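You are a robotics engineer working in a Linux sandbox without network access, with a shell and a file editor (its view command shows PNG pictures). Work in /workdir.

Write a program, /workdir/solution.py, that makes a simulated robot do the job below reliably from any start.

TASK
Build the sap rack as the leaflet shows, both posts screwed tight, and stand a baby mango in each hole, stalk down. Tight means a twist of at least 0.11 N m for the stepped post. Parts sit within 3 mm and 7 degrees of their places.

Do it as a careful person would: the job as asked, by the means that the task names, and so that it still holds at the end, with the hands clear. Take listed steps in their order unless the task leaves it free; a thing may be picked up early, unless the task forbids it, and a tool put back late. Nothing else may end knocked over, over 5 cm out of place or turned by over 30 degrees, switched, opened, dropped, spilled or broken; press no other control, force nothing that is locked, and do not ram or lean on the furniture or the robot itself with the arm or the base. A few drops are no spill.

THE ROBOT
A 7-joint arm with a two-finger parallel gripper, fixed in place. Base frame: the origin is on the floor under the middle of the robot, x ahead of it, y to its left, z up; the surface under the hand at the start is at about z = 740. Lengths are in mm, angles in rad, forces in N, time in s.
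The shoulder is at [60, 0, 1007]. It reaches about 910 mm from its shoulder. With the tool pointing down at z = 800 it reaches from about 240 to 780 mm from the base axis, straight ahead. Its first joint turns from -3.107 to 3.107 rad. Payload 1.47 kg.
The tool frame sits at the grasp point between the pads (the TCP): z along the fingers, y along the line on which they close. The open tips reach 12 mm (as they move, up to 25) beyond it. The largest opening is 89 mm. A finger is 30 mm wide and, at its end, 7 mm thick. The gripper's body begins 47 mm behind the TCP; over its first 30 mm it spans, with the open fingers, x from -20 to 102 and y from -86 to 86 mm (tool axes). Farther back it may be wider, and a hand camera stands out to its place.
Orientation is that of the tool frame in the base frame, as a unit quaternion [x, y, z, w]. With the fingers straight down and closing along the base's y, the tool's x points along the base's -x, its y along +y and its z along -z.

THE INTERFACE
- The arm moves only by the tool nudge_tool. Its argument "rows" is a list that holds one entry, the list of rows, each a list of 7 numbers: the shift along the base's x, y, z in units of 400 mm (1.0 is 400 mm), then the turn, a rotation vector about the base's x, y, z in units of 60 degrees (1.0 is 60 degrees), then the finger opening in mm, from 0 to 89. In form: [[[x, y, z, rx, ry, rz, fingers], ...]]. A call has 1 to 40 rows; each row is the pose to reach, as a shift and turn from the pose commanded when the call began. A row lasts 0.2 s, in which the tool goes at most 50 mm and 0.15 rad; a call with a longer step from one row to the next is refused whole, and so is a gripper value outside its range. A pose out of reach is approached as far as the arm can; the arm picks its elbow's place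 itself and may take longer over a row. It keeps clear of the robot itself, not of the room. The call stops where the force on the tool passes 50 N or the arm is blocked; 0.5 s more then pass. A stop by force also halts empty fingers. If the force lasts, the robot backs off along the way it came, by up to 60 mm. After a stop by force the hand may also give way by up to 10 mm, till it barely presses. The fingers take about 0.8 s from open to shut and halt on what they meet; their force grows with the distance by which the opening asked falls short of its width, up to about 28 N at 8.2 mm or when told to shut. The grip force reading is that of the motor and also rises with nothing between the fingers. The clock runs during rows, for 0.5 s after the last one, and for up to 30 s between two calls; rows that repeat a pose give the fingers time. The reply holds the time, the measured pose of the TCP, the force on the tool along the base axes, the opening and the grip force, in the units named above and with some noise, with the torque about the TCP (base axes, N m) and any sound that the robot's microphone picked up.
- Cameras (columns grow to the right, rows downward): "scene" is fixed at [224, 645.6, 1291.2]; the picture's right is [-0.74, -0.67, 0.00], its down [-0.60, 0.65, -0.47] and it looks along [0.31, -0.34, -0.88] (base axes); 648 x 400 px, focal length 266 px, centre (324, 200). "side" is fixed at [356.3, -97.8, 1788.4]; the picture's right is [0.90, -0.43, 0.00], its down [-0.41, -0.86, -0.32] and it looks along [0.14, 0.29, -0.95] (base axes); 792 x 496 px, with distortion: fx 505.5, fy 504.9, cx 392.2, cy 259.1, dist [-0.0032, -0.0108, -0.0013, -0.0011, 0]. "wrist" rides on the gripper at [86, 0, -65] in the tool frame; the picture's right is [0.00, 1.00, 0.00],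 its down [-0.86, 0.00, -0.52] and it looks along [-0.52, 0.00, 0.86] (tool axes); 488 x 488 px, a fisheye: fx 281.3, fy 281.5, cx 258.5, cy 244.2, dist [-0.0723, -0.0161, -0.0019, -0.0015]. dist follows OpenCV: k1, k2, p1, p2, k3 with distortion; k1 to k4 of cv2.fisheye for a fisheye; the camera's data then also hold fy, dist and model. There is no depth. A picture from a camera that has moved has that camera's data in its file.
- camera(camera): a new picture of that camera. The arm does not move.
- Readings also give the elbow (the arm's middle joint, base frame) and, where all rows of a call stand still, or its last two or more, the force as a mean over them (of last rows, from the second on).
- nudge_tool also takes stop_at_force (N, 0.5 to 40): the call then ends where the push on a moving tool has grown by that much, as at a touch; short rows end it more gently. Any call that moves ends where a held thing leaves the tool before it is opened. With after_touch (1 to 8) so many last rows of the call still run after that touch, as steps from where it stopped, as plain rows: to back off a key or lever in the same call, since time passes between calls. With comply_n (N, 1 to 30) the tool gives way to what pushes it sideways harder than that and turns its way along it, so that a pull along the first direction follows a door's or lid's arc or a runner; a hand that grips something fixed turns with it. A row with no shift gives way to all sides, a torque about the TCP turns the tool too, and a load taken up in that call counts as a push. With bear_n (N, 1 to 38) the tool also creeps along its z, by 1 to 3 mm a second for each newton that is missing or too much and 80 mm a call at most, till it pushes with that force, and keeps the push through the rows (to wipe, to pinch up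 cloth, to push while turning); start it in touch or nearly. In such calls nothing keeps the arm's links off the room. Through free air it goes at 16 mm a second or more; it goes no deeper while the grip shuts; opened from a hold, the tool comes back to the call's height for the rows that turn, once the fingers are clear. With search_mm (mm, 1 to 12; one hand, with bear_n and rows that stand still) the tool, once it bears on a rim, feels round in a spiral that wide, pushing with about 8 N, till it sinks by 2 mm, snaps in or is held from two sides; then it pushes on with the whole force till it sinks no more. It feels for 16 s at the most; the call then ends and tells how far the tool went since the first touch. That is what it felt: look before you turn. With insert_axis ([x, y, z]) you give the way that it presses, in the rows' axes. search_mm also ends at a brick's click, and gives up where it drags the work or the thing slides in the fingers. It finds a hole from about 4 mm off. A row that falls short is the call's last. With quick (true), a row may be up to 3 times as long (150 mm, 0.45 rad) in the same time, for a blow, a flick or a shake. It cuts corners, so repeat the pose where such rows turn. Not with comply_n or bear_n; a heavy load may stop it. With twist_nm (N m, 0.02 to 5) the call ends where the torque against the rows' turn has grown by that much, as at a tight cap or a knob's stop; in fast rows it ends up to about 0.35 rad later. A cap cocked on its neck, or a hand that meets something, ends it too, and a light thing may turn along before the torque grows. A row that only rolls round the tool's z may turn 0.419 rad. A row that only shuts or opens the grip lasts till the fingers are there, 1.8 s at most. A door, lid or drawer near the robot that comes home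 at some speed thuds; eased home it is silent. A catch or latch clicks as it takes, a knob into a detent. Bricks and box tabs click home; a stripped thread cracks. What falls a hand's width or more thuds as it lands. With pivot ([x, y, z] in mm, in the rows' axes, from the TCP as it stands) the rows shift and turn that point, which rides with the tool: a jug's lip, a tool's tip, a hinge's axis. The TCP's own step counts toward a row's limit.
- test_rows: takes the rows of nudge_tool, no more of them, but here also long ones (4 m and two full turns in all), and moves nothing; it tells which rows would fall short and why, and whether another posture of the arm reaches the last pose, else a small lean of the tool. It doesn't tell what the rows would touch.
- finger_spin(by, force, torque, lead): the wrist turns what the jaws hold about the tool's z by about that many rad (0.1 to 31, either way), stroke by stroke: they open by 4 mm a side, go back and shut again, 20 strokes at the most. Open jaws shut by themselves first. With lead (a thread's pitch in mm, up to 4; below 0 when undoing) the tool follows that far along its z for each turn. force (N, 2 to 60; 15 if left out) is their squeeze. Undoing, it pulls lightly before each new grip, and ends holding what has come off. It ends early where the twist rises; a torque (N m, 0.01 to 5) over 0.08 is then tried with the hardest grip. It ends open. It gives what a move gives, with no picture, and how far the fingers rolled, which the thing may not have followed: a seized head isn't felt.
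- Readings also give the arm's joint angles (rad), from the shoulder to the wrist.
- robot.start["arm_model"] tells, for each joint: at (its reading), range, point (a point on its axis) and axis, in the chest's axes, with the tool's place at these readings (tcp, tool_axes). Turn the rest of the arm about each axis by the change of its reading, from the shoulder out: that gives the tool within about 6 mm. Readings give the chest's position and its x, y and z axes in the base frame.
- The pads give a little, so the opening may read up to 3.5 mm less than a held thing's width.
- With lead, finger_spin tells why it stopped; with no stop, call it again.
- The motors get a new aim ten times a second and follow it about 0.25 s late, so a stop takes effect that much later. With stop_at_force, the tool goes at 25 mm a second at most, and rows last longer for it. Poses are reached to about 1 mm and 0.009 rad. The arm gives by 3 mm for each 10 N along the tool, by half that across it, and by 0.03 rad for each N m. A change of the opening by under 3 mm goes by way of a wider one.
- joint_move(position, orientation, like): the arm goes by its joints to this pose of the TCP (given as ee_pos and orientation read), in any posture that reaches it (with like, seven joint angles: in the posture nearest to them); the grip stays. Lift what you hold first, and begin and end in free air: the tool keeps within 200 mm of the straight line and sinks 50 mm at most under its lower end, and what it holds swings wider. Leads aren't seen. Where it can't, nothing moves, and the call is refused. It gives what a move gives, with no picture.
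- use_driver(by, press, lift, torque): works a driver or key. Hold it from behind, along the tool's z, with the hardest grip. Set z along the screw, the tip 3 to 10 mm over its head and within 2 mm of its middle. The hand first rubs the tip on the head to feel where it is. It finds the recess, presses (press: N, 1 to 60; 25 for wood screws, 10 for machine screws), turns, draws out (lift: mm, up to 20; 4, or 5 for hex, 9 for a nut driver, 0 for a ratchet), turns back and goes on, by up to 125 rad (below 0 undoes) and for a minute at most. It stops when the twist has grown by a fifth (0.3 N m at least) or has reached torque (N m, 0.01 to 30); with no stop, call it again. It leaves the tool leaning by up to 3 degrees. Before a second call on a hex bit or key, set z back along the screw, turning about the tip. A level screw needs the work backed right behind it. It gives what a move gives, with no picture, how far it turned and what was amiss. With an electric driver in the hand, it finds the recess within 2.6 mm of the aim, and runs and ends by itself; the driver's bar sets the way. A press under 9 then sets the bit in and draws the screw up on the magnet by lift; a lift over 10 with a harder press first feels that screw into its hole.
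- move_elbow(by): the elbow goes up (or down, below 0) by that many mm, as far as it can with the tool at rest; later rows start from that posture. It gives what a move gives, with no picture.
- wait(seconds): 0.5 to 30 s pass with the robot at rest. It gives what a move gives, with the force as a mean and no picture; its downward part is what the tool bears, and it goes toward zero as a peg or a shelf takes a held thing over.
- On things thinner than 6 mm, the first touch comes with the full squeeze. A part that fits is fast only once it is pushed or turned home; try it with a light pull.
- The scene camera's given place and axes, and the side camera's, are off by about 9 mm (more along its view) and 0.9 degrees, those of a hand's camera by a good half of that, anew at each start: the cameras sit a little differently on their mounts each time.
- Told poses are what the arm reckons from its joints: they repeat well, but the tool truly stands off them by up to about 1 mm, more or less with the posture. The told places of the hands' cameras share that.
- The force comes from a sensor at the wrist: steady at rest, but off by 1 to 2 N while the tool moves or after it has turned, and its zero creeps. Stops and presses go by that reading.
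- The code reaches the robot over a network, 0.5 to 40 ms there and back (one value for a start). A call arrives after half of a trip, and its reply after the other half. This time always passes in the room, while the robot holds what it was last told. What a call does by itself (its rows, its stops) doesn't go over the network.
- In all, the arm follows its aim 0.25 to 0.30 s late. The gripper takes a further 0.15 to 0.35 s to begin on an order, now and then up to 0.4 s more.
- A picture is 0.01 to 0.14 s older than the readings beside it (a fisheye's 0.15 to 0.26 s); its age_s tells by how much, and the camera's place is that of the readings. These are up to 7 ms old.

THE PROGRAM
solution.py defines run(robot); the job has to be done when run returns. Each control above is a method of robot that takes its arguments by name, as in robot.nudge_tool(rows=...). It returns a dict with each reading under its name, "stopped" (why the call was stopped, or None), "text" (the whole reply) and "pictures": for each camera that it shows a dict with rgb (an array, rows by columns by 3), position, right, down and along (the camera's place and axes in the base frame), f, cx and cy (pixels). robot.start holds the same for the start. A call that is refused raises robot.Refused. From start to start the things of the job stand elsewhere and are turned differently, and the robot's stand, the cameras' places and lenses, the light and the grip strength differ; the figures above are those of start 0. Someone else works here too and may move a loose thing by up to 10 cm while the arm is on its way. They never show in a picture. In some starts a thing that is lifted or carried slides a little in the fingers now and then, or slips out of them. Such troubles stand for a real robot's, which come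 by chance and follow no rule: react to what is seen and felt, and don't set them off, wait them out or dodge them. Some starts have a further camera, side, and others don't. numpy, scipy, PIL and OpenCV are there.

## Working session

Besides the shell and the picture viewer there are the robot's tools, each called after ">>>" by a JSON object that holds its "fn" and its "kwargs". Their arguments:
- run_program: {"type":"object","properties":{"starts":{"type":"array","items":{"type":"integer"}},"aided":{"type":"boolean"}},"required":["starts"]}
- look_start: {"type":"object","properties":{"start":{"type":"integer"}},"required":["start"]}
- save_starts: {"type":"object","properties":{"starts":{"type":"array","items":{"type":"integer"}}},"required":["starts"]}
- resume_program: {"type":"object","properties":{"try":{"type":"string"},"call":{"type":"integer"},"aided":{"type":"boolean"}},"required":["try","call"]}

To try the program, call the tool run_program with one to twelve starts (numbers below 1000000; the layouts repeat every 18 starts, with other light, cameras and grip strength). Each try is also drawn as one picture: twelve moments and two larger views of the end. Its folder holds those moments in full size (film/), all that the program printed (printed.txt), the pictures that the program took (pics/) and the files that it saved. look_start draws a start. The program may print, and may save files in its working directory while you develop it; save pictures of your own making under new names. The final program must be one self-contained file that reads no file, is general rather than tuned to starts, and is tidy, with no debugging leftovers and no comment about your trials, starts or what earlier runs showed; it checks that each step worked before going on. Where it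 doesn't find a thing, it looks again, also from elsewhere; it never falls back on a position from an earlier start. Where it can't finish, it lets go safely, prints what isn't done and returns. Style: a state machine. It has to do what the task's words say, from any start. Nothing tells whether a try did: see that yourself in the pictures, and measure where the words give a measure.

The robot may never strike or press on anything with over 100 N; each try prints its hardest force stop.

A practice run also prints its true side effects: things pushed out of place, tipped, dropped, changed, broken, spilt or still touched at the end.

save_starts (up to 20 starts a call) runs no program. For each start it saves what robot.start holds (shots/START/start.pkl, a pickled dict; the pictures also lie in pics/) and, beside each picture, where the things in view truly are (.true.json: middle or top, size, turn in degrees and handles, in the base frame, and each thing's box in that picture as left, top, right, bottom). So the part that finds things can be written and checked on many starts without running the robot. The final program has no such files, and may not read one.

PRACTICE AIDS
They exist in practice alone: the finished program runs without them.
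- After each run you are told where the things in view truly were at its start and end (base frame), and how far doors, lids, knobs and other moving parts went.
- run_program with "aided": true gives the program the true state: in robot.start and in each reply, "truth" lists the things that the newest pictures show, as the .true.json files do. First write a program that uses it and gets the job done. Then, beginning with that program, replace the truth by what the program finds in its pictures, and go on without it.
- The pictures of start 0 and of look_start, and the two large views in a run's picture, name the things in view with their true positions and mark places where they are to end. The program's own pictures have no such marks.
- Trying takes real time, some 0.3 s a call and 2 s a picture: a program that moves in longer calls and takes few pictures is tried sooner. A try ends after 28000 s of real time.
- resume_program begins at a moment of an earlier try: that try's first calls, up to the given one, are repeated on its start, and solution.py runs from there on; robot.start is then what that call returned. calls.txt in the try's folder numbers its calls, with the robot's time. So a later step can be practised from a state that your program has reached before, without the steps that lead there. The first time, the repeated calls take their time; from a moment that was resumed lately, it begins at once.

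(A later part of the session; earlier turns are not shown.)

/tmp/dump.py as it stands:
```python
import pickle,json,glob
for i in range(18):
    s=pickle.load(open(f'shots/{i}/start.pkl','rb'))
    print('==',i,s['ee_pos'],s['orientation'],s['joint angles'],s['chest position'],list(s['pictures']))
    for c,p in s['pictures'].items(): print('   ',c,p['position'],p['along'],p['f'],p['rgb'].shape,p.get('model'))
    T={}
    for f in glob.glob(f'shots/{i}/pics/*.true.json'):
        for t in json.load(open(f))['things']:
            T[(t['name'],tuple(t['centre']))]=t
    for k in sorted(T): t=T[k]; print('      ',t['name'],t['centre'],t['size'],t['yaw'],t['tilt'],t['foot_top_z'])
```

View /workdir/v/scene_0.png

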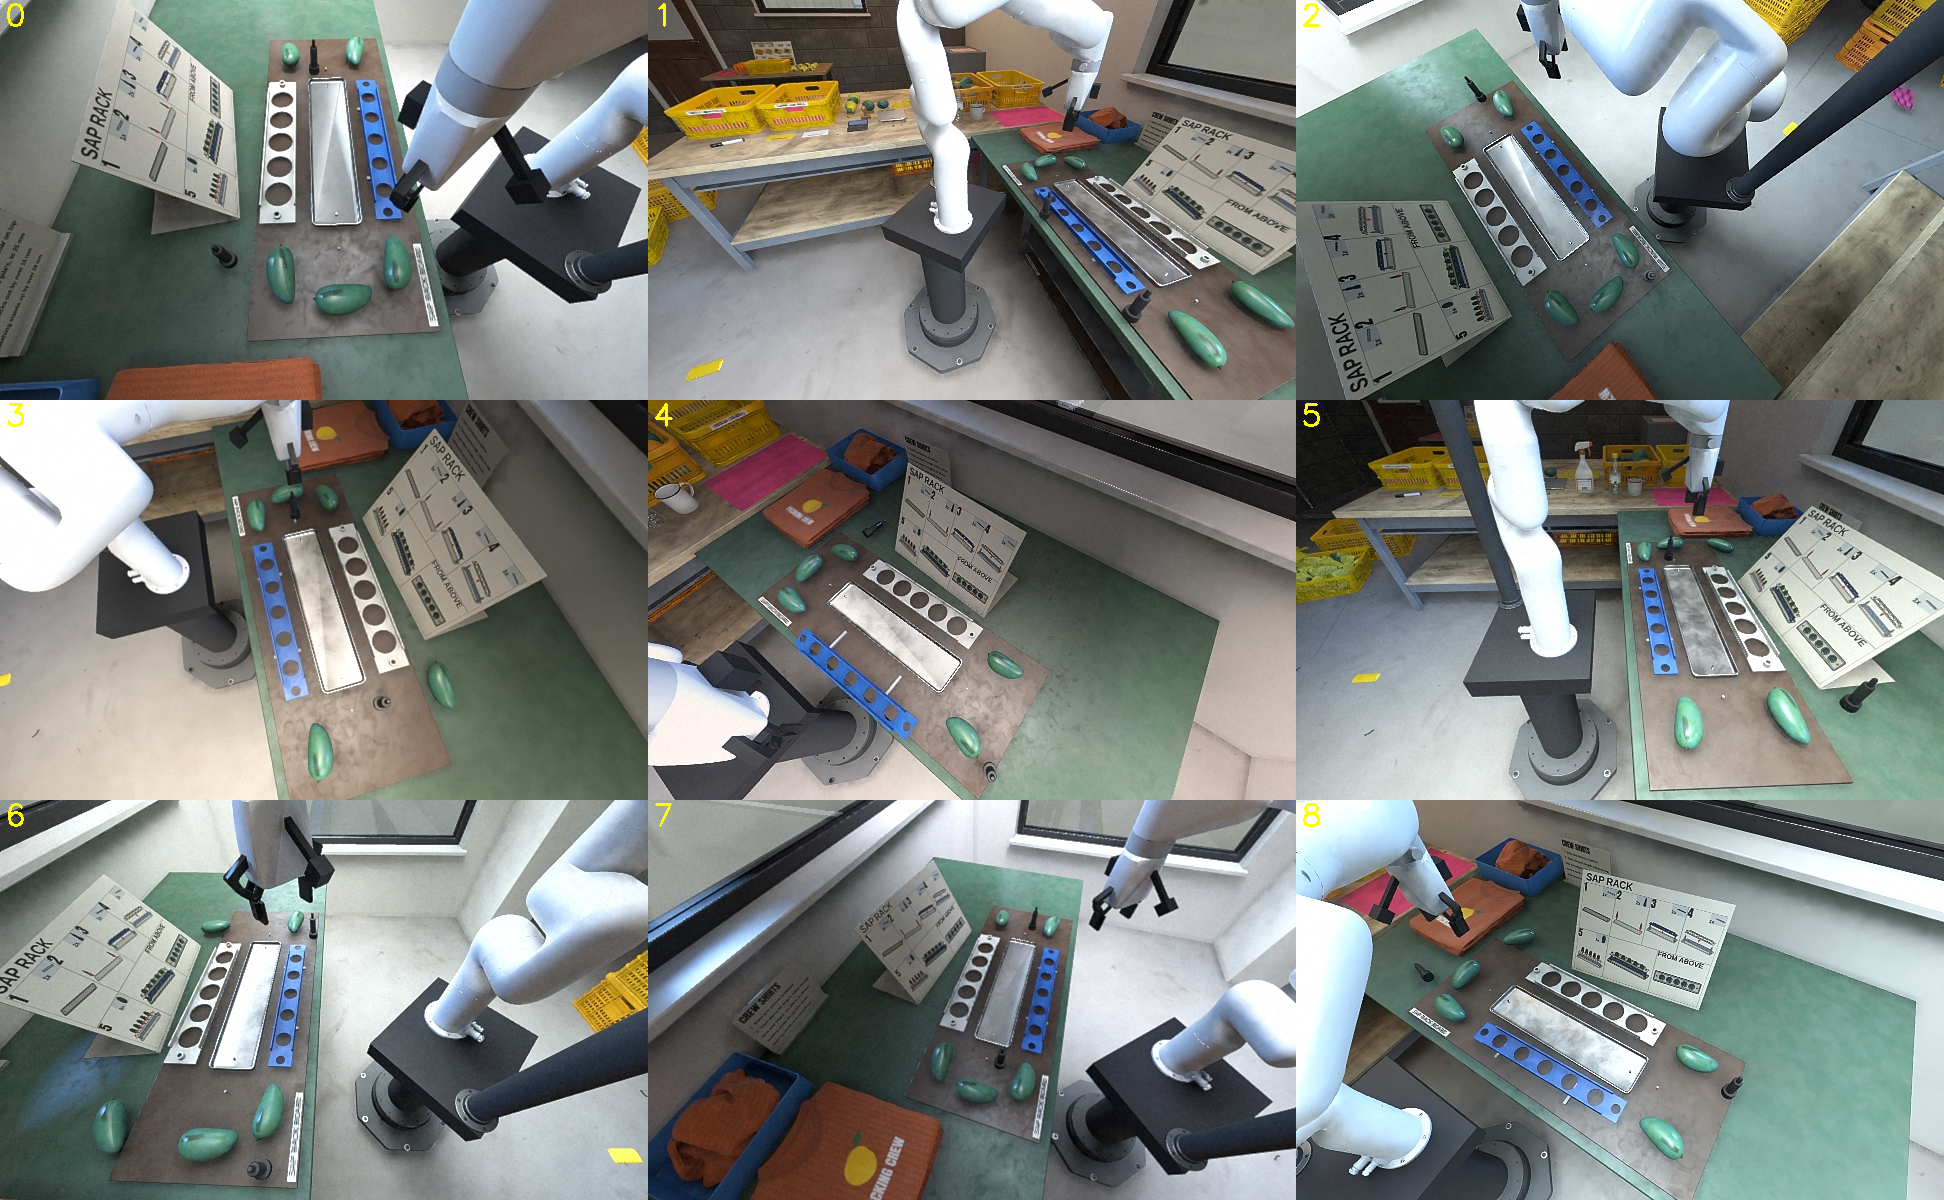

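View /workdir/v/scene_1.png

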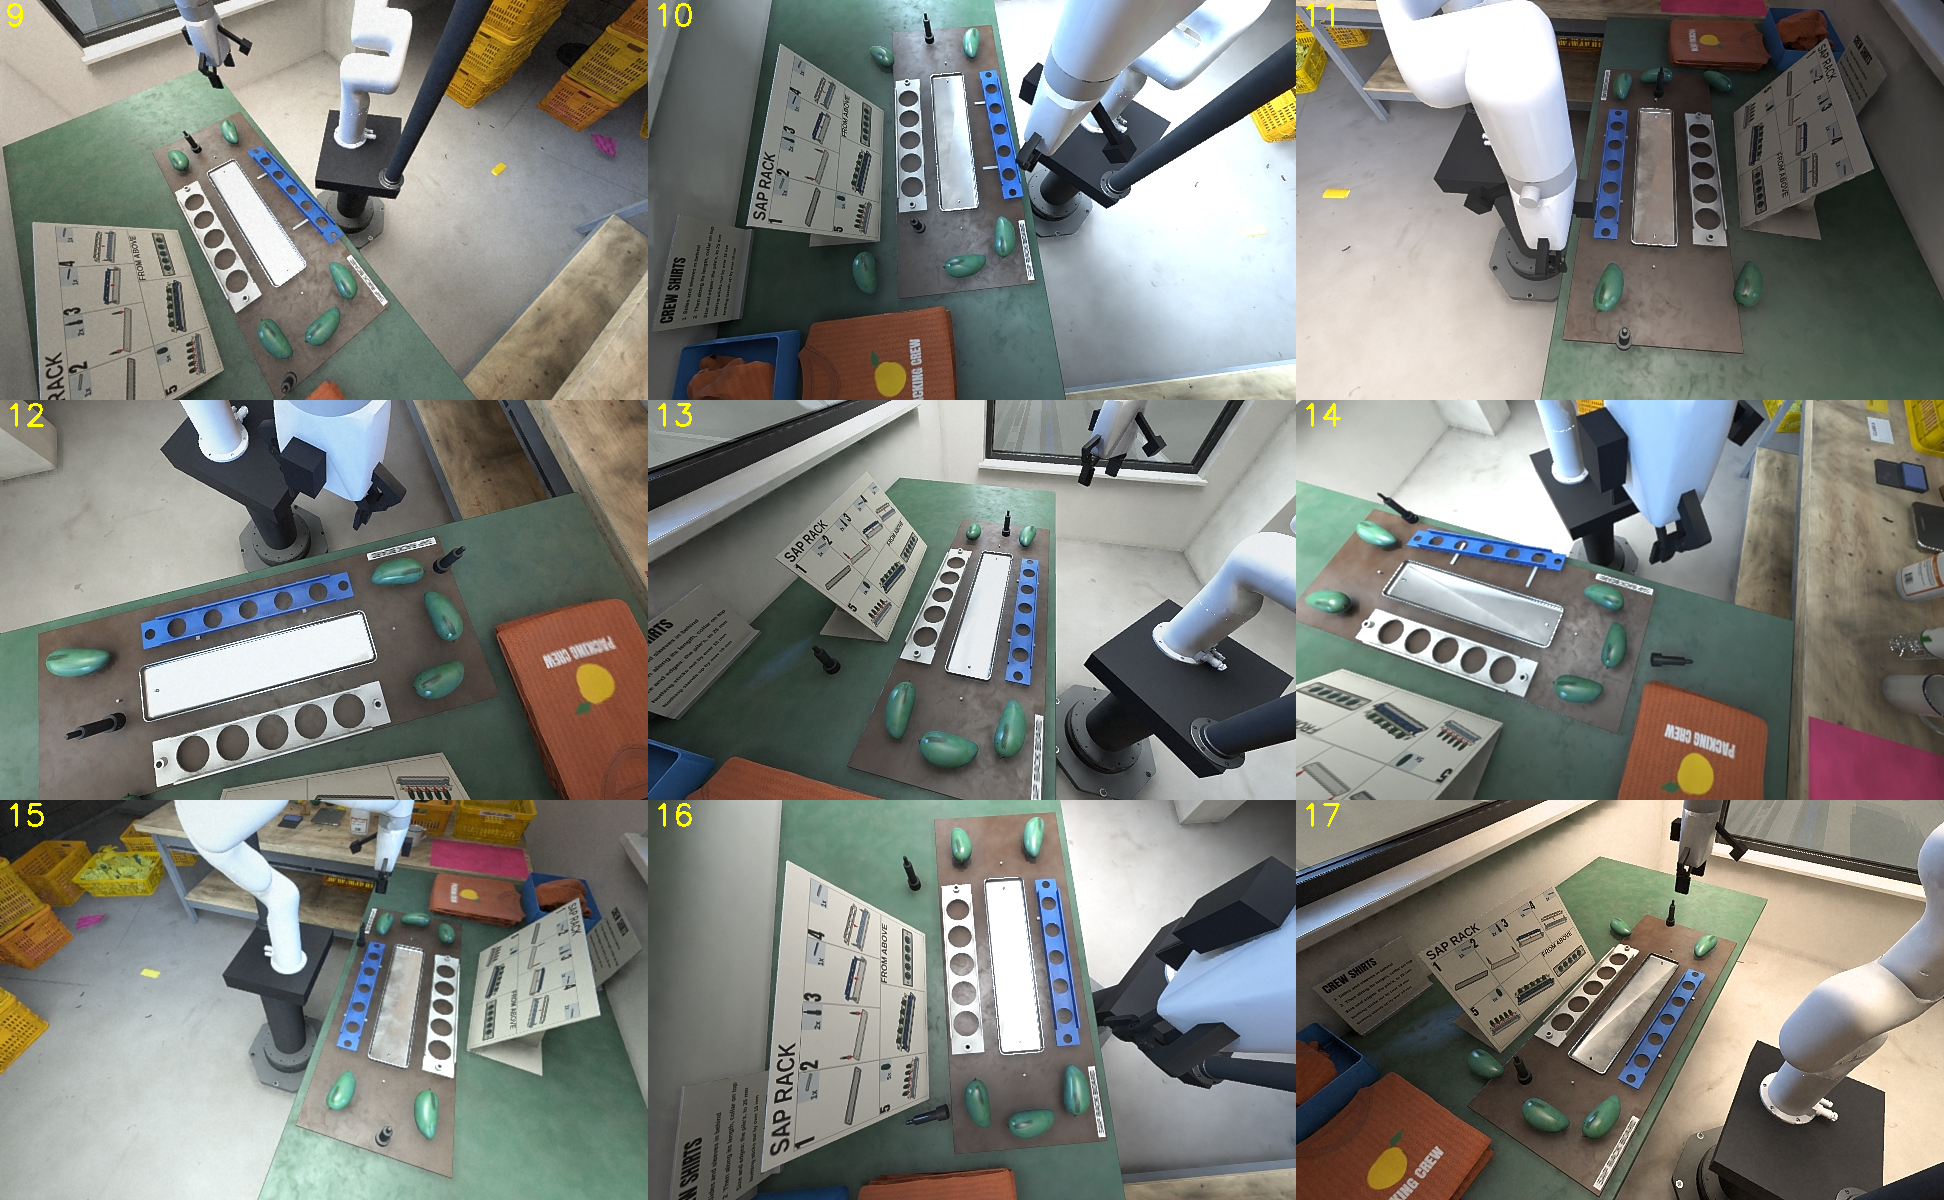

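```bash
cd /workdir; python3 /tmp/dump.py | tail -n +131 | sed -e 's/\[110.0, 54.0, 49.0\]//; s/\.0\b//g' | grep -v wrist\ 
```

```text
       baby mango [674, 202, 764]  -40 16 [732, 796]
       drip tray [460, -160, 756] [470, 110, 16] -90 0 [748, 764]
       guide rail [590, -160, 765] [448, 78, 18] -90 0 [756, 774]
       rest rail [356, -178, 765] [448, 56, 18] -88 0 [756, 774]
       sap rack board [460, -160, 749] [900, 360, 19] -90 0 [740, 759]
       stepped post [404, 378, 753] [32, 32, 102] 174 96 [726, 780]
       stepped post [540, -596, 799] [32, 32, 102] 129 0 [748, 850]
== 9 [447.4, 67.4, 1010.1] [0, 1, 0, 0] [1.529, -0.73, -1.047, 2.164, -0.623, 1.429, -2.424] [0, -0, 1007] ['scene', 'wrist', 'side']
    scene [  50.9  644.4 1451.1] [ 0.0711 -0.4405 -0.8949] 239.3 (400, 648, 3) None
    side [ 192.5  211.7 1851.3] [ 0.0256  0.1239 -0.992 ] 450.5 (496, 792, 3) radial
       baby mango [24, 538, 771]  127 6 [741, 801]
       baby mango [57, 661, 771]  50 6 [741, 801]
       baby mango [176, 710, 771]  -37 6 [741, 801]
       baby mango [510, 81, 771]  -57 6 [741, 801]
       baby mango [647, 227, 771]  140 6 [741, 801]
       drip tray [332, 389, 756] [470, 110, 16] -45 0 [748, 764]
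       guide rail [424, 481, 765] [448, 78, 18] -45 0 [756, 774]
       rest rail [227, 278, 765] [448, 56, 18] 140 15 [743, 786]
       sap rack board [332, 389, 749] [900, 360, 19] -45 0 [740, 759]
       stepped post [121, 786, 799] [32, 32, 102] 72 0 [748, 850]
       stepped post [614, 163, 799] [32, 32, 102] -88 0 [748, 850]
== 10 [101.4, 406.5, 1086.6] [0, 1, 0, 0] [1.464, -0.236, 0.003, 1.946, 0.002, 1.431, -1.674] [0.1, 0.1, 1007] ['scene', 'wrist', 'side']
    scene [  52.4  646.9 1450.4] [ 0.1939 -0.2449 -0.95  ] 263.6 (400, 648, 3) None
    side [ -28.7  152.9 2232.5] [ 0.2792  0.1349 -0.9507] 686.1 (496, 792, 3) radial
       baby mango [60, 502, 771]  127 6 [741, 801]
       baby mango [92, 625, 771]  50 6 [741, 801]
       baby mango [282, 804, 763]  -35 6 [733, 793]
       baby mango [545, 46, 771]  -57 6 [741, 801]
       baby mango [751, 269, 763]  174 6 [733, 793]
       drip tray [368, 354, 756] [470, 110, 16] -45 0 [748, 764]
       guide rail [460, 446, 765] [448, 78, 18] -45 0 [756, 774]
       rest rail [271, 244, 765] [448, 56, 18] 137 0 [756, 774]
       sap rack board [368, 354, 749] [900, 360, 19] -45 0 [740, 759]
       stepped post [257, 627, 799] [32, 32, 102] -142 0 [748, 850]
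       stepped post [682, 107, 799] [32, 32, 102] 133 0 [748, 850]
== 11 [300.2, -418.5, 1019.5] [0, 1, 0, 0] [-1.026, 0.016, -0.023, 1.871, 0, 1.255, 2.093] [0.2, 0, 1006.9] ['scene', 'wrist', 'side']
    scene [ 399.6 -642.9 1451.8] [-0.0371  0.5558 -0.8305] 329.1 (400, 648, 3) None
    side [ 440.8 -159.9 1938.7] [-0.0464  0.1085 -0.993 ] 471.6 (496, 792, 3) radial
       baby mango [348, 263, 771]  82 6 [741, 801]
       baby mango [368, -403, 771]  -102 6 [741, 801]
       baby mango [457, 327, 771]  5 6 [741, 801]
       baby mango [666, 328, 765]  -42 16 [730, 799]
       baby mango [667, -372, 763]  -113 6 [733, 793]
       guide rail [590, -60, 765] [448, 78, 18] -90 0 [756, 774]
       rest rail [345, -60, 765] [448, 56, 18] -90 0 [756, 774]
       stepped post [403, -506, 799] [32, 32, 102] 49 0 [748, 850]
       stepped post [469, 261, 799] [32, 32, 102] -152 0 [748, 850]
== 12 [218.6, 400.9, 989.8] [0, 1, -0.001, 0] [1.169, -0.141, 0.024, 2.128, 0.003, 1.155, -1.95] [0.3, -0, 1007] ['scene', 'wrist', 'side']
    scene [ 397.7  498.6 1290. ] [-0.1781 -0.1054 -0.9784] 253.2 (400, 648, 3) None
    side [  94.8  414.9 1768.3] [ 0.2644 -0.0672 -0.9621] 434.8 (496, 792, 3) radial
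       baby mango [166, 538, 771]  127 6 [741, 801]
       baby mango [198, 661, 771]  50 6 [741, 801]
       baby mango [317, 710, 771]  -37 6 [741, 801]
       baby mango [651, 81, 771]  -57 6 [741, 801]
       baby mango [830, 346, 763]  -141 6 [733, 793]
       drip tray [474, 389, 756] [470, 110, 16] -45 0 [748, 764]
       guide rail [566, 481, 765] [448, 78, 18] -45 0 [756, 774]
       rest rail [392, 308, 765] [448, 56, 18] -45 0 [756, 774]
       sap rack board [474, 389, 749] [900, 360, 19] -45 0 [740, 759]
       stepped post [97, 617, 799] [32, 32, 102] 119 0 [748, 850]
       stepped post [709, 207, 799] [32, 32, 102] -162 0 [748, 850]
== 13 [416.1, 50.9, 1056.4] [0, 1, 0, 0] [1.433, -0.806, -0.885, 2.138, -0.593, 1.587, -2.419] [0, -0.1, 1007] ['scene', 'wrist', 'side']
    scene [  57.2  645.4 1293. ] [ 0.5662 -0.3586 -0.7422] 246 (400, 648, 3) None
    side [ 441.4  -30.  1797.9] [-0.0801  0.2923 -0.953 ] 417.9 (496, 792, 3) radial
       baby mango [130, 502, 771]  127 6 [741, 801]
       baby mango [163, 625, 771]  50 6 [741, 801]
       baby mango [282, 675, 771]  -37 6 [741, 801]
       baby mango [616, 46, 771]  -57 6 [741, 801]
       baby mango [754, 191, 771]  140 6 [741, 801]
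       drip tray [438, 354, 756] [470, 110, 16] -45 0 [748, 764]
       guide rail [530, 446, 765] [448, 78, 18] -45 0 [756, 774]
       rest rail [357, 272, 765] [448, 56, 18] -45 0 [756, 774]
       sap rack board [438, 354, 749] [900, 360, 19] -45 0 [740, 759]
       stepped post [471, 778, 791] [32, 32, 102] -113 0 [740, 842]
       stepped post [694, 81, 799] [32, 32, 102] 146 0 [748, 850]
== 14 [117.2, 509.8, 1077.5] [0, 1, 0, 0] [1.457, 0.122, 0.002, 1.578, 0, 1.442, -1.682] [0.2, 0.1, 1006.9] ['scene', 'wrist', 'side']
    scene [ 218.1  646.5 1290.4] [-0.1437 -0.2749 -0.9507] 214.5 (400, 648, 3) None
    side [ 445.1  -45.6 1813.7] [ 0.0023  0.2861 -0.9582] 428.8 (496, 792, 3) radial
       baby mango [166, 467, 771]  127 6 [741, 801]
       baby mango [198, 590, 771]  50 6 [741, 801]
       baby mango [318, 640, 771]  -37 6 [741, 801]
       baby mango [651, 10, 771]  -57 6 [741, 801]
       baby mango [789, 156, 771]  140 6 [741, 801]
       guide rail [566, 410, 765] [448, 78, 18] -45 0 [756, 774]
       rest rail [397, 182, 762] [448, 56, 18] 142 10 [748, 775]
       stepped post [93, 687, 753] [32, 32, 102] -166 96 [731, 776]
       stepped post [565, -26, 799] [32, 32, 102] 40 0 [748, 850]
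== 15 [331.4, 144.5, 1013.8] [0.002, 1, 0, 0.001] [1.009, -0.653, -0.407, 2.431, -0.25, 1.328, -2.398] [0.2, 0, 1007.1] ['scene', 'wrist', 'side']
    scene [ 397.7 -642.6 1452.3] [-0.1822  0.5749 -0.7977] 285.9 (400, 648, 3) None
    side [  54.7    6.1 2153. ] [ 0.228  -0.0501 -0.9724] 686.1 (496, 792, 3) radial
       baby mango [348, 263, 771]  82 6 [741, 801]
       baby mango [368, -403, 771]  -102 6 [741, 801]
       baby mango [457, 327, 771]  5 6 [741, 801]
       baby mango [568, -398, 771]  95 6 [741, 801]
       baby mango [577, 278, 771]  -82 6 [741, 801]
       drip tray [460, -60, 756] [470, 110, 16] -90 0 [748, 764]
       guide rail [590, -60, 765] [448, 78, 18] -90 0 [756, 774]
       rest rail [345, -60, 765] [448, 56, 18] -90 0 [756, 774]
       sap rack board [460, -60, 749] [900, 360, 19] -90 0 [740, 759]
       stepped post [286, 151, 799] [32, 32, 102] 5 0 [748, 850]
       stepped post [482, -479, 799] [32, 32, 102] -50 0 [748, 850]
== 16 [286.8, 341.5, 1078.4] [0, 1, 0, 0] [0.969, -0.232, 0.012, 1.965, 0.003, 1.408, -2.161] [0.2, -0.1, 1006.9] ['scene', 'wrist', 'side']
    scene [ 401.2  498.5 1289.9] [ 0.0934 -0.1153 -0.9889] 214.5 (400, 648, 3) None
    side [ 371.9  374.1 2238.2] [-0.0118 -0.0786 -0.9968] 560.3 (496, 792, 3) radial
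       baby mango [130, 432, 771]  127 6 [741, 801]
       baby mango [163, 555, 771]  50 6 [741, 801]
       baby mango [282, 604, 771]  -37 6 [741, 801]
       baby mango [616, -25, 771]  -57 6 [741, 801]
       baby mango [754, 121, 771]  140 6 [741, 801]
       drip tray [438, 283, 756] [470, 110, 16] -45 0 [748, 764]
       guide rail [530, 375, 765] [448, 78, 18] -45 0 [756, 774]
       rest rail [357, 202, 765] [448, 56, 18] -45 0 [756, 774]
       sap rack board [438, 283, 749] [900, 360, 19] -45 0 [740, 759]
       stepped post [351, 708, 753] [32, 32, 102] 127 96 [729, 778]
       stepped post [784, 283, 791] [32, 32, 102] 100 0 [740, 842]
== 17 [444.6, -213.5, 1085.6] [0.001, 1, 0, 0.001] [-0.661, -0.133, 0.143, 1.845, 0.019, 1.428, 2.62] [-0.1, 0.1, 1006.9] ['scene', 'wrist', 'side']
    scene [ 224.5  492.5 1453.1] [ 0.3535 -0.5835 -0.7311] 319.5 (400, 648, 3) None
    side [  74.2  -44.3 2195. ] [ 0.2641 -0.0185 -0.9643] 686.1 (496, 792, 3) radial
       baby mango [398, 263, 771]  82 6 [741, 801]
       baby mango [417, -403, 771]  -102 6 [741, 801]
       baby mango [507, 327, 771]  5 6 [741, 801]
       baby mango [718, 298, 766]  -6 4 [737, 795]
       baby mango [719, -358, 765]  -29 16 [730, 799]
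       drip tray [510, -60, 756] [470, 110, 16] -90 0 [748, 764]
       guide rail [640, -60, 765] [448, 78, 18] -90 0 [756, 774]
       rest rail [395, -60, 765] [448, 56, 18] -90 0 [756, 774]
       sap rack board [510, -60, 749] [900, 360, 19] -90 0 [740, 759]
       stepped post [581, -494, 799] [32, 32, 102] -144 0 [748, 850]
       stepped post [617, 271, 799] [32, 32, 102] -53 0 [748, 850]
```

>>> {"fn": "look_start", "kwargs": {"start": 4}}

```text
time: 0.0
ee_pos: [249.4, -267.2, 1092.1]
orientation: [-0.003, 1.0, -0.001, 0.001]
contact_force: [0.0, 0.0, 0.0]
wrist_torque: [0.0, 0.0, 0.0]
finger_gap: 88.7
gripper_force: 0.2
joint angles: [-0.935, -0.508, -0.014, 2.157, -0.005, 1.489, 2.189]
elbow: [2.0, 77.0, 1289.1]
chest position: [0.0, -0.0, 1006.8]
chest axes: [[1.0, 0.0, 0.0], [0.0, 1.0, 0.0], [0.0, 0.0, 1.0]]
pictures: runs/002_start4/pics/000_scene.png, runs/002_start4/pics/000_wrist.png, runs/002_start4/pics/000_side.png
```

```bash
cd /workdir; cat shots/4/pics/000_side.true.json; echo; cat shots/3/pics/000_side.true.json | python3 -c "
import json,sys
for t in json.load(sys.stdin)['things']: print(t)"
```

```text
{"time_s": 0.0, "things": [{"name": "rest rail", "centre": [291.0, -165.0, 760.0], "size": [448.0, 56.0, 18.0], "yaw": 91.0, "tilt": 15, "foot_top_z": [743.0, 777.0], "box": [399, 235, 530, 361]}, {"name": "guide rail", "centre": [590.0, -160.0, 765.0], "size": [448.0, 78.0, 18.0], "yaw": -90.0, "tilt": 0, "foot_top_z": [756.0, 774.0], "box": [322, 162, 461, 279]}, {"name": "baby mango", "centre": [577.0, 178.0, 771.0], "size": [110.0, 54.0, 49.0], "yaw": -82.0, "tilt": 6, "foot_top_z": [741.0, 801.0], "box": [284, 280, 317, 317]}, {"name": "baby mango", "centre": [457.0, 227.0, 771.0], "size": [110.0, 54.0, 49.0], "yaw": 5.0, "tilt": 6,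 "foot_top_z": [741.0, 801.0], "box": [295, 326, 331, 361]}, {"name": "baby mango", "centre": [347.0, 163.0, 771.0], "size": [110.0, 54.0, 49.0], "yaw": 82.0, "tilt": 6, "foot_top_z": [741.0, 801.0], "box": [337, 346, 377, 378]}, {"name": "baby mango", "centre": [568.0, -498.0, 771.0], "size": [110.0, 54.0, 49.0], "yaw": 95.0, "tilt": 6, "foot_top_z": [741.0, 801.0], "box": [469, 138, 498, 166]}, {"name": "baby mango", "centre": [368.0, -503.0, 771.0], "size": [110.0, 54.0, 49.0], "yaw": -102.0, "tilt": 6, "foot_top_z": [741.0, 801.0], "box": [521, 185, 557, 212]}, {"name": "stepped post", "centre": [732.0, 190.0, 753.0], "size": [32.0, 32.0, 102.0], "yaw": 115.0, "tilt": 95, "foot_top_z": [729.0, 776.0], "box": [252, 246, 278, 277]}, {"name": "stepped post", "centre": [343.0, -598.0, 799.0], "size": [32.0, 32.0, 102.0], "yaw": -157.0, "tilt": 0, "foot_top_z": [748.0, 850.0], "box": [557, 169, 579, 193]}, {"name": "drip tray", "centre": [460.0, -160.0, 756.0], "size": [470.0, 110.0, 16.0], "yaw": -90.0, "tilt": 0, "foot_top_z": [748.0, 764.0], "box": [347, 188, 498, 321]}, {"name": "sap rack board", "centre": [460.0, -160.0, 749.0], "size": [900.0, 360.0, 19.0], "yaw": -90.0, "tilt": 0, "foot_top_z": [740.0, 759.0], "box": [254, 120, 570, 417]}]}
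{'name': 'rest rail', 'centre': [345.0, -210.0, 765.0], 'size': [448.0, 56.0, 18.0], 'yaw': -90.0, 'tilt': 0, 'foot_top_z': [756.0, 774.0], 'box': [375, 172, 427, 380]}
{'name': 'guide rail', 'centre': [590.0, -210.0, 765.0], 'size': [448.0, 78.0, 18.0], 'yaw': -90.0, 'tilt': 0, 'foot_top_z': [756.0, 774.0], 'box': [252, 155, 322, 363]}
{'name': 'baby mango', 'centre': [577.0, 128.0, 771.0], 'size': [110.0, 54.0, 49.0], 'yaw': -82.0, 'tilt': 6, 'foot_top_z': [741.0, 801.0], 'box': [253, 390, 280, 444]}
{'name': 'baby mango', 'centre': [457.0, 177.0, 771.0], 'size': [110.0, 54.0, 49.0], 'yaw': 5.0, 'tilt': 6, 'foot_top_z': [741.0, 801.0], 'box': [291, 436, 347, 464]}
{'name': 'baby mango', 'centre': [348.0, 113.0, 771.0], 'size': [110.0, 54.0, 49.0], 'yaw': 82.0, 'tilt': 6, 'foot_top_z': [741.0, 801.0], 'box': [360, 398, 391, 454]}
{'name': 'baby mango', 'centre': [681.0, -502.0, 763.0], 'size': [110.0, 54.0, 49.0], 'yaw': 86.0, 'tilt': 6, 'foot_top_z': [733.0, 793.0], 'box': [253, 99, 282, 146]}
{'name': 'baby mango', 'centre': [367.0, -553.0, 771.0], 'size': [110.0, 54.0, 49.0], 'yaw': -102.0, 'tilt': 6, 'foot_top_z': [741.0, 801.0], 'box': [399, 94, 429, 144]}
{'name': 'stepped post', 'centre': [465.0, 99.0, 799.0], 'size': [32.0, 32.0, 102.0], 'yaw': -110.0, 'tilt': 0, 'foot_top_z': [748.0, 850.0], 'box': [321, 408, 331, 419]}
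{'name': 'stepped post', 'centre': [529.0, -499.0, 799.0], 'size': [32.0, 32.0, 102.0], 'yaw': 94.0, 'tilt': 0, 'foot_top_z': [748.0, 850.0], 'box': [329, 117, 344, 142]}
{'name': 'drip tray', 'centre': [460.0, -210.0, 756.0], 'size': [470.0, 110.0, 16.0], 'yaw': -90.0, 'tilt': 0, 'foot_top_z': [748.0, 764.0], 'box': [307, 158, 388, 351]}
{'name': 'sap rack board', 'centre': [460.0, -210.0, 749.0], 'size': [900.0, 360.0, 19.0], 'yaw': -90.0, 'tilt': 0, 'foot_top_z': [740.0, 759.0], 'box': [229, 62, 457, 492]}
{'name': 'sap rack leaflet', 'centre': [779.0, -169.0, 873.0], 'size': [420.0, 193.0, 265.0], 'yaw': -86.0, 'tilt': 0, 'foot_top_z': [740.0, 1005.0], 'box': [111, 128, 254, 366]}
```

View /workdir/runs/002_start4/pics/000_scene.png

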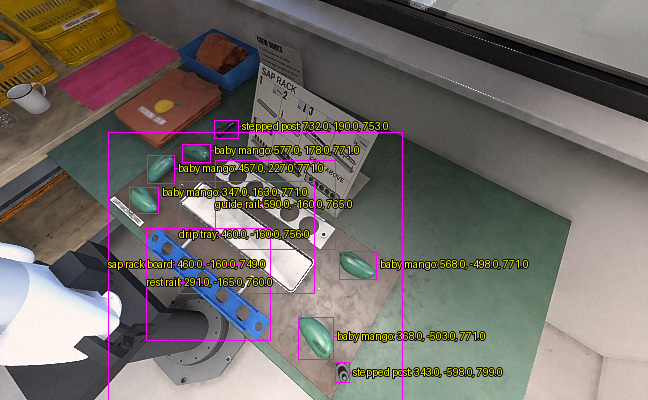

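```bash
cd /workdir; cat > lib0.py <<'E'
import numpy as np, cv2, pickle
from scipy.spatial.transform import Rotation as Rot

def down(yaw, pitch=0.0):
    """yaw: heading in which the hand camera looks."""
    return Rot.from_euler('z', yaw).as_matrix() @ Rot.from_euler('y', -pitch).as_matrix() @ np.diag([-1.0, 1.0, -1.0])

class Arm:
    def __init__(s, robot):
        s.r = robot; s.last = robot.start; s.n = 0
        s.p = np.array(s.last['ee_pos'], float); s.R = Rot.from_quat(s.last['orientation']).as_matrix()
        s.g = 89.0 if s.last['finger_gap'] > 85 else 0
    def sync(s):
        s.p = np.array(s.last['ee_pos'], float); s.R = Rot.from_quat(s.last['orientation']).as_matrix()
    def log(s, tag):
        l = s.last
        print(tag, 't', l['time'], 'p', l['ee_pos'], 'q', l['orientation'], 'F', l['contact_force'], 'T', l['wrist_torque'], 'gap', l['finger_gap'], l['gripper_force'], 'J', l['joint angles'], 'STOP' if l['stopped'] else '', l['stopped'] or '')
    def go(s, p=None, R=None, g=None, step=40, rstep=0.13, hold=0, **kw):
        p = s.p if p is None else np.array(p, float); R = s.R if R is None else R
        g = s.g if g is None else g
        rv = Rot.from_matrix(R @ s.R.T).as_rotvec(); d = p - s.p
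        n = int(max(1, np.ceil(np.linalg.norm(d) / step), np.ceil(np.linalg.norm(rv) / rstep)))
        rows = [[*(d * k / n / 400), *(rv * k / n / np.radians(60)), g] for k in range(1, n + 1)]
        rows += [rows[-1]] * hold
        s.last = s.r.nudge_tool(rows=[[[float(x) for x in r] for r in rows]], **kw)
        s.g = g
        if s.last['stopped']: s.sync()
        else: s.p, s.R = p, R
        s.log('go')
        return s.last
    def pic(s, name, cam='wrist'):
        r = s.r.camera(camera=cam)
        pickle.dump(r, open(f'{name}.pkl', 'wb'))
        return r
E
cat > exp1.py <<'E'
def run(robot):
    a = Arm(robot)
    a.go([480, 40, 1020], down(0, 0.5), hold=2); a.pic('leaf0')
    for i,(y,z) in enumerate([(150,960),(40,960),(-70,960),(-70,880),(40,880),(150,880)]):
        a.go([650 if z>900 else 620, y, z-20], down(0.08, 0.55), hold=2); a.pic(f'leaf{i+1}')
    a.go([480, 90, 1000], down(0), hold=2); a.pic('top0')
    a.go([460, 290, 860], down(0), hold=2); a.pic('top1')
    a.go([460, 290, 800], down(0), hold=2); a.pic('top2')
    a.go([460, 290, 900], down(0), hold=2)
    a.go([400, 398, 880], down(0, 0.3), hold=2); a.pic('post0')
    a.go([400, 90, 900], down(0), hold=2); a.pic('rest0')
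    a.go([370, 240, 830], down(0), hold=2); a.pic('rest1')
    a.go([590, 240, 830], down(0), hold=2); a.pic('guide1')
    a.go([450, -60, 900], down(0), hold=2)
    a.go([380, -253, 860], down(0), hold=2); a.pic('mango')
E
cat lib0.py exp1.py > solution.py
```

```text
(no output)
```

>>> {"fn": "run_program", "kwargs": {"starts": [5], "aided": true}}

```text
start 5: the program ran to its end; ended at 34 s after 32 calls; force stops 0; side effects: none; picture: runs/003_start5/film.png
truly, at the start (base frame, mm): rest rail middle [345.0, 90.0, 765.0], turned -90.0 degrees; guide rail middle [590.0, 90.0, 765.0], turned -90.0 degrees; baby mango middle [666.0, 469.0, 765.0], turned -34.0 degrees; baby mango middle [457.0, 477.0, 771.0], turned 5.0 degrees; baby mango middle [348.0, 413.0, 771.0], turned 82.0 degrees; baby mango middle [568.0, -248.0, 771.0], turned 95.0 degrees; baby mango middle [368.0, -253.0, 771.0], turned -102.0 degrees; stepped post middle [442.0, 398.0, 799.0], turned 67.0 degrees; stepped post middle [733.0, -217.0, 791.0], turned -16.0 degrees; drip tray middle [460.0, 90.0, 756.0], turned -90.0 degrees; sap rack board middle [460.0, 90.0, 749.0], turned -90.0 degrees; sap rack leaflet middle [771.0, 40.0, 873.0], turned -85.0 degrees
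truly, at the end (base frame, mm): rest rail middle [345.0, 90.0, 765.0], turned -90.0 degrees; guide rail middle [590.0, 90.0, 765.0], turned -90.0 degrees; baby mango middle [666.0, 469.0, 765.0], turned -34.0 degrees; baby mango middle [457.0, 477.0, 771.0], turned 5.0 degrees; baby mango middle [348.0, 413.0, 771.0], turned 82.0 degrees; baby mango middle [568.0, -248.0, 771.0], turned 95.0 degrees; baby mango middle [368.0, -253.0, 771.0], turned -102.0 degrees; stepped post middle [442.0, 398.0, 799.0], turned 67.0 degrees; stepped post middle [733.0, -217.0, 791.0], turned -16.0 degrees; drip tray middle [460.0, 90.0, 756.0], turned -90.0 degrees; sap rack board middle [460.0, 90.0, 749.0], turned -90.0 degrees
 [0.2, -0.5, 0.0] T [0.02, 0.02, 0.07] gap 88.8 0.0 J [-0.18, 0.154, 0.246, 2.173, -0.096, 0.276, -3.081]  
go t 7.6 p [649.9, -69.3, 940.3] q [-0.039, 0.962, 0.01, 0.27] F [0.1, -0.1, -0.1] T [-0.02, 0.0, 0.06] gap 88.8 0.0 J [-1.183, 0.33, 1.063, 2.138, -0.422, 0.33, -3.081]  
go t 9.2 p [619.7, -69.7, 859.9] q [-0.039, 0.962, 0.01, 0.27] F [0.0, -0.2, -0.2] T [-0.03, -0.01, 0.06] gap 88.8 0.1 J [-1.141, 0.454, 0.918, 2.243, -0.93, 0.162, -2.7]  
go t 10.8 p [619.9, 40.2, 859.9] q [-0.039, 0.962, 0.01, 0.27] F [0.1, -0.3, -0.4] T [0.0, -0.02, 0.07] gap 88.8 0.1 J [-0.782, 0.365, 0.768, 2.243, -1.065, 0.171, -2.325]  
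go t 12.4 p [620.0, 150.7, 859.6] q [-0.039, 0.962, 0.01, 0.27] F [0.1, -0.3, 0.0] T [-0.01, 0.02, 0.07] gap 88.8 0.0 J [-0.478, 0.394, 0.716, 2.15, -1.175, 0.304, -2.019]  
go t 14.7 p [479.4, 90.5, 999.6] q [0.0, 1.0, -0.002, 0.0] F [0.0, -0.2, -0.1] T [0.01, 0.01, 0.0] gap 88.8 0.1 J [-0.607, -0.218, 0.759, 2.112, 0.157, 1.194, -3.06]  
go t 17.1 p [459.3, 290.2, 859.3] q [0.0, 1.0, -0.002, 0.0] F [0.1, 0.1, 0.0] T [-0.03, 0.01, 0.01] gap 88.8 0.1 J [-0.23, 0.344, 0.909, 2.089, -0.358, 0.873, -2.255]  
go t 18.5 p [459.3, 290.3, 799.3] q [0.0, 1.0, -0.002, 0.0] F [0.2, 0.0, 0.1] T [-0.01, 0.03, 0.01] gap 88.8 0.0 J [-0.143, 0.471, 0.801, 2.119, -0.503, 0.75, -2.157]  
go t 20.1 p [459.5, 290.4, 899.7] q [0.0, 1.0, 0.0, 0.001] F [-0.2, -0.1, 0.1] T [0.0, -0.03, 0.01] gap 88.8 0.1 J [-0.283, 0.26, 0.965, 2.051, -0.262, 0.956, -2.323]  
go t 21.9 p [399.3, 398.4, 879.6] q [0.002, 0.989, -0.001, 0.149] F [0.0, 0.0, 0.1] T [-0.03, 0.0, 0.02] gap 88.8 0.1 J [0.098, 0.283, 0.881, 2.117, -0.682, 0.778, -1.719]  
go t 24.5 p [399.2, 90.3, 899.6] q [0.0, 1.0, -0.001, 0.0] F [-0.1, 0.2, 0.2] T [-0.03, -0.02, 0.01] gap 88.8 0.0 J [-0.22, -0.347, 0.469, 2.559, 0.195, 0.904, -3.037]  
go t 26.5 p [369.2, 240.6, 830.3] q [0.0, 1.0, -0.001, 0.001] F [0.0, 0.0, 0.1] T [-0.02, 0.0, 0.0] gap 88.8 0.0 J [-0.096, -0.031, 0.759, 2.508, 0.031, 0.656, -2.503]  
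go t 28.7 p [589.9, 239.5, 830.1] q [0.0, 1.0, -0.001, 0.001] F [-0.2, 0.1, 0.0] T [-0.03, -0.03, 0.0] gap 88.8 0.2 J [-0.066, 0.607, 0.586, 1.723, -0.407, 0.935, -2.457]  
go t 32.2 p [449.8, -60.2, 899.9] q [0.0, 1.0, -0.001, 0.0] F [-0.1, 0.0, -0.1] T [-0.02, -0.03, 0.0] gap 88.8 0.1 J [-1.78, 0.92, 1.838, 2.346, -0.925, 1.295, -2.578]  
go t 34.4 p [379.6, -252.9, 859.7] q [0.0, 1.0, -0.001, 0.0] F [0.0, 0.0, 0.1] T [0.0, 0.0, 0.0] gap 88.8 0.0 J [-2.178, 1.087, 1.719, 2.328, -1.117, 1.344, -3.005]
```

```bash
cd /workdir; ls runs/003_start5 runs/003_start5/pics | head -80; head -c 1500 runs/003_start5/calls.txt; python3 -c "
import pickle,cv2,numpy as np
ims=[pickle.load(open(f'runs/003_start5/leaf{i}.pkl','rb'))['pictures']['wrist']['rgb'][:,:,::-1] for i in range(7)]
cv2.imwrite('v/a.png',cv2.resize(np.vstack([np.hstack(ims[1:4]),np.hstack(ims[6:3:-1])]),None,fx=1.35,fy=1.35,interpolation=cv2.INTER_CUBIC))
r=pickle.load(open(f'runs/003_start5/leaf0.pkl','rb')); print(r.keys()); print(r['text']); print(r['truth'])
"
```

```text
runs/003_start5:
calls.txt
film
film.png
guide1.pkl
leaf0.pkl
leaf1.pkl
leaf2.pkl
leaf3.pkl
leaf4.pkl
leaf5.pkl
leaf6.pkl
mango.pkl
pics
post0.pkl
printed.txt
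rest0.pkl
rest1.pkl
solution.py
top0.pkl
top1.pkl
top2.pkl

runs/003_start5/pics:
000_scene.json
000_scene.png
000_side.json
000_side.png
000_wrist.json
000_wrist.png
002_wrist.json
002_wrist.png
004_wrist.json
004_wrist.png
007_wrist.json
007_wrist.png
009_wrist.json
009_wrist.png
011_wrist.json
011_wrist.png
013_wrist.json
013_wrist.png
016_wrist.json
016_wrist.png
018_wrist.json
018_wrist.png
020_wrist.json
020_wrist.png
023_wrist.json
023_wrist.png
026_wrist.json
026_wrist.png
029_wrist.json
029_wrist.png
031_wrist.json
031_wrist.png
033_wrist.json
033_wrist.png
037_wrist.json
037_wrist.png
1 2.2 s nudge_tool
2 2.2 s camera
3 4.4 s nudge_tool
4 4.4 s camera
5 6.0 s nudge_tool
6 6.1 s camera
7 7.6 s nudge_tool
8 7.7 s camera
9 9.2 s nudge_tool
10 9.3 s camera
11 10.8 s nudge_tool
12 10.9 s camera
13 12.4 s nudge_tool
14 12.5 s camera
15 14.7 s nudge_tool
16 14.7 s camera
17 17.1 s nudge_tool
18 17.1 s camera
19 18.5 s nudge_tool
20 18.6 s camera
21 20.1 s nudge_tool
22 21.9 s nudge_tool
23 21.9 s camera
24 24.5 s nudge_tool
25 24.5 s camera
26 26.5 s nudge_tool
27 26.5 s camera
28 28.7 s nudge_tool
29 28.7 s camera
30 32.2 s nudge_tool
31 34.4 s nudge_tool
32 34.4 s camera
dict_keys(['stopped', 'text', 'taken', 'truth', 'pictures'])
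taken
[{'name': 'rest rail', 'centre': [345.0, 90.0, 765.0], 'size': [448.0, 56.0, 18.0], 'yaw': -90.0, 'tilt': 0, 'foot_top_z': [756.0, 774.0]}, {'name': 'guide rail', 'centre': [590.0, 90.0, 765.0], 'size': [448.0, 78.0, 18.0], 'yaw': -90.0, 'tilt': 0, 'foot_top_z': [756.0, 774.0]}, {'name': 'baby mango', 'centre': [666.0, 469.0, 765.0], 'size': [110.0, 54.0, 49.0], 'yaw': -34.0, 'tilt': 16, 'foot_top_z': [729.0, 800.0]}, {'name': 'baby mango', 'centre': [457.0, 477.0, 771.0], 'size': [110.0, 54.0, 49.0], 'yaw': 5.0, 'tilt': 6, 'foot_top_z': [741.0, 801.0]}, {'name': 'baby mango', 'centre': [348.0, 413.0, 771.0], 'size': [110.0, 54.0, 49.0], 'yaw': 82.0, 'tilt': 6, 'foot_top_z': [741.0, 801.0]}, {'name': 'baby mango', 'centre': [568.0, -248.0, 771.0], 'size': [110.0, 54.0, 49.0], 'yaw': 95.0, 'tilt': 6, 'foot_top_z': [741.0, 801.0]}, {'name': 'baby mango', 'centre': [368.0, -253.0, 771.0], 'size': [110.0, 54.0, 49.0], 'yaw': -102.0, 'tilt': 6, 'foot_top_z': [741.0, 801.0]}, {'name': 'stepped post', 'centre': [442.0, 398.0, 799.0], 'size': [32.0, 32.0, 102.0], 'yaw': 67.0, 'tilt': 0, 'foot_top_z': [748.0, 850.0]}, {'name': 'stepped post', 'centre': [733.0, -217.0, 791.0], 'size': [32.0, 32.0, 102.0], 'yaw': -16.0, 'tilt': 0, 'foot_top_z': [740.0, 842.0]}, {'name': 'drip tray', 'centre': [460.0, 90.0, 756.0], 'size': [470.0, 110.0, 16.0], 'yaw': -90.0, 'tilt': 0, 'foot_top_z': [748.0, 764.0]}, {'name': 'sap rack board', 'centre': [460.0, 90.0, 749.0], 'size': [900.0, 360.0, 19.0], 'yaw': -90.0, 'tilt': 0, 'foot_top_z': [740.0, 759.0]}, {'name': 'sap rack leaflet', 'centre': [771.0, 40.0, 873.0], 'size': [420.0, 193.0, 265.0], 'yaw': -85.0, 'tilt': 0, 'foot_top_z': [740.0, 1005.0]}]
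```

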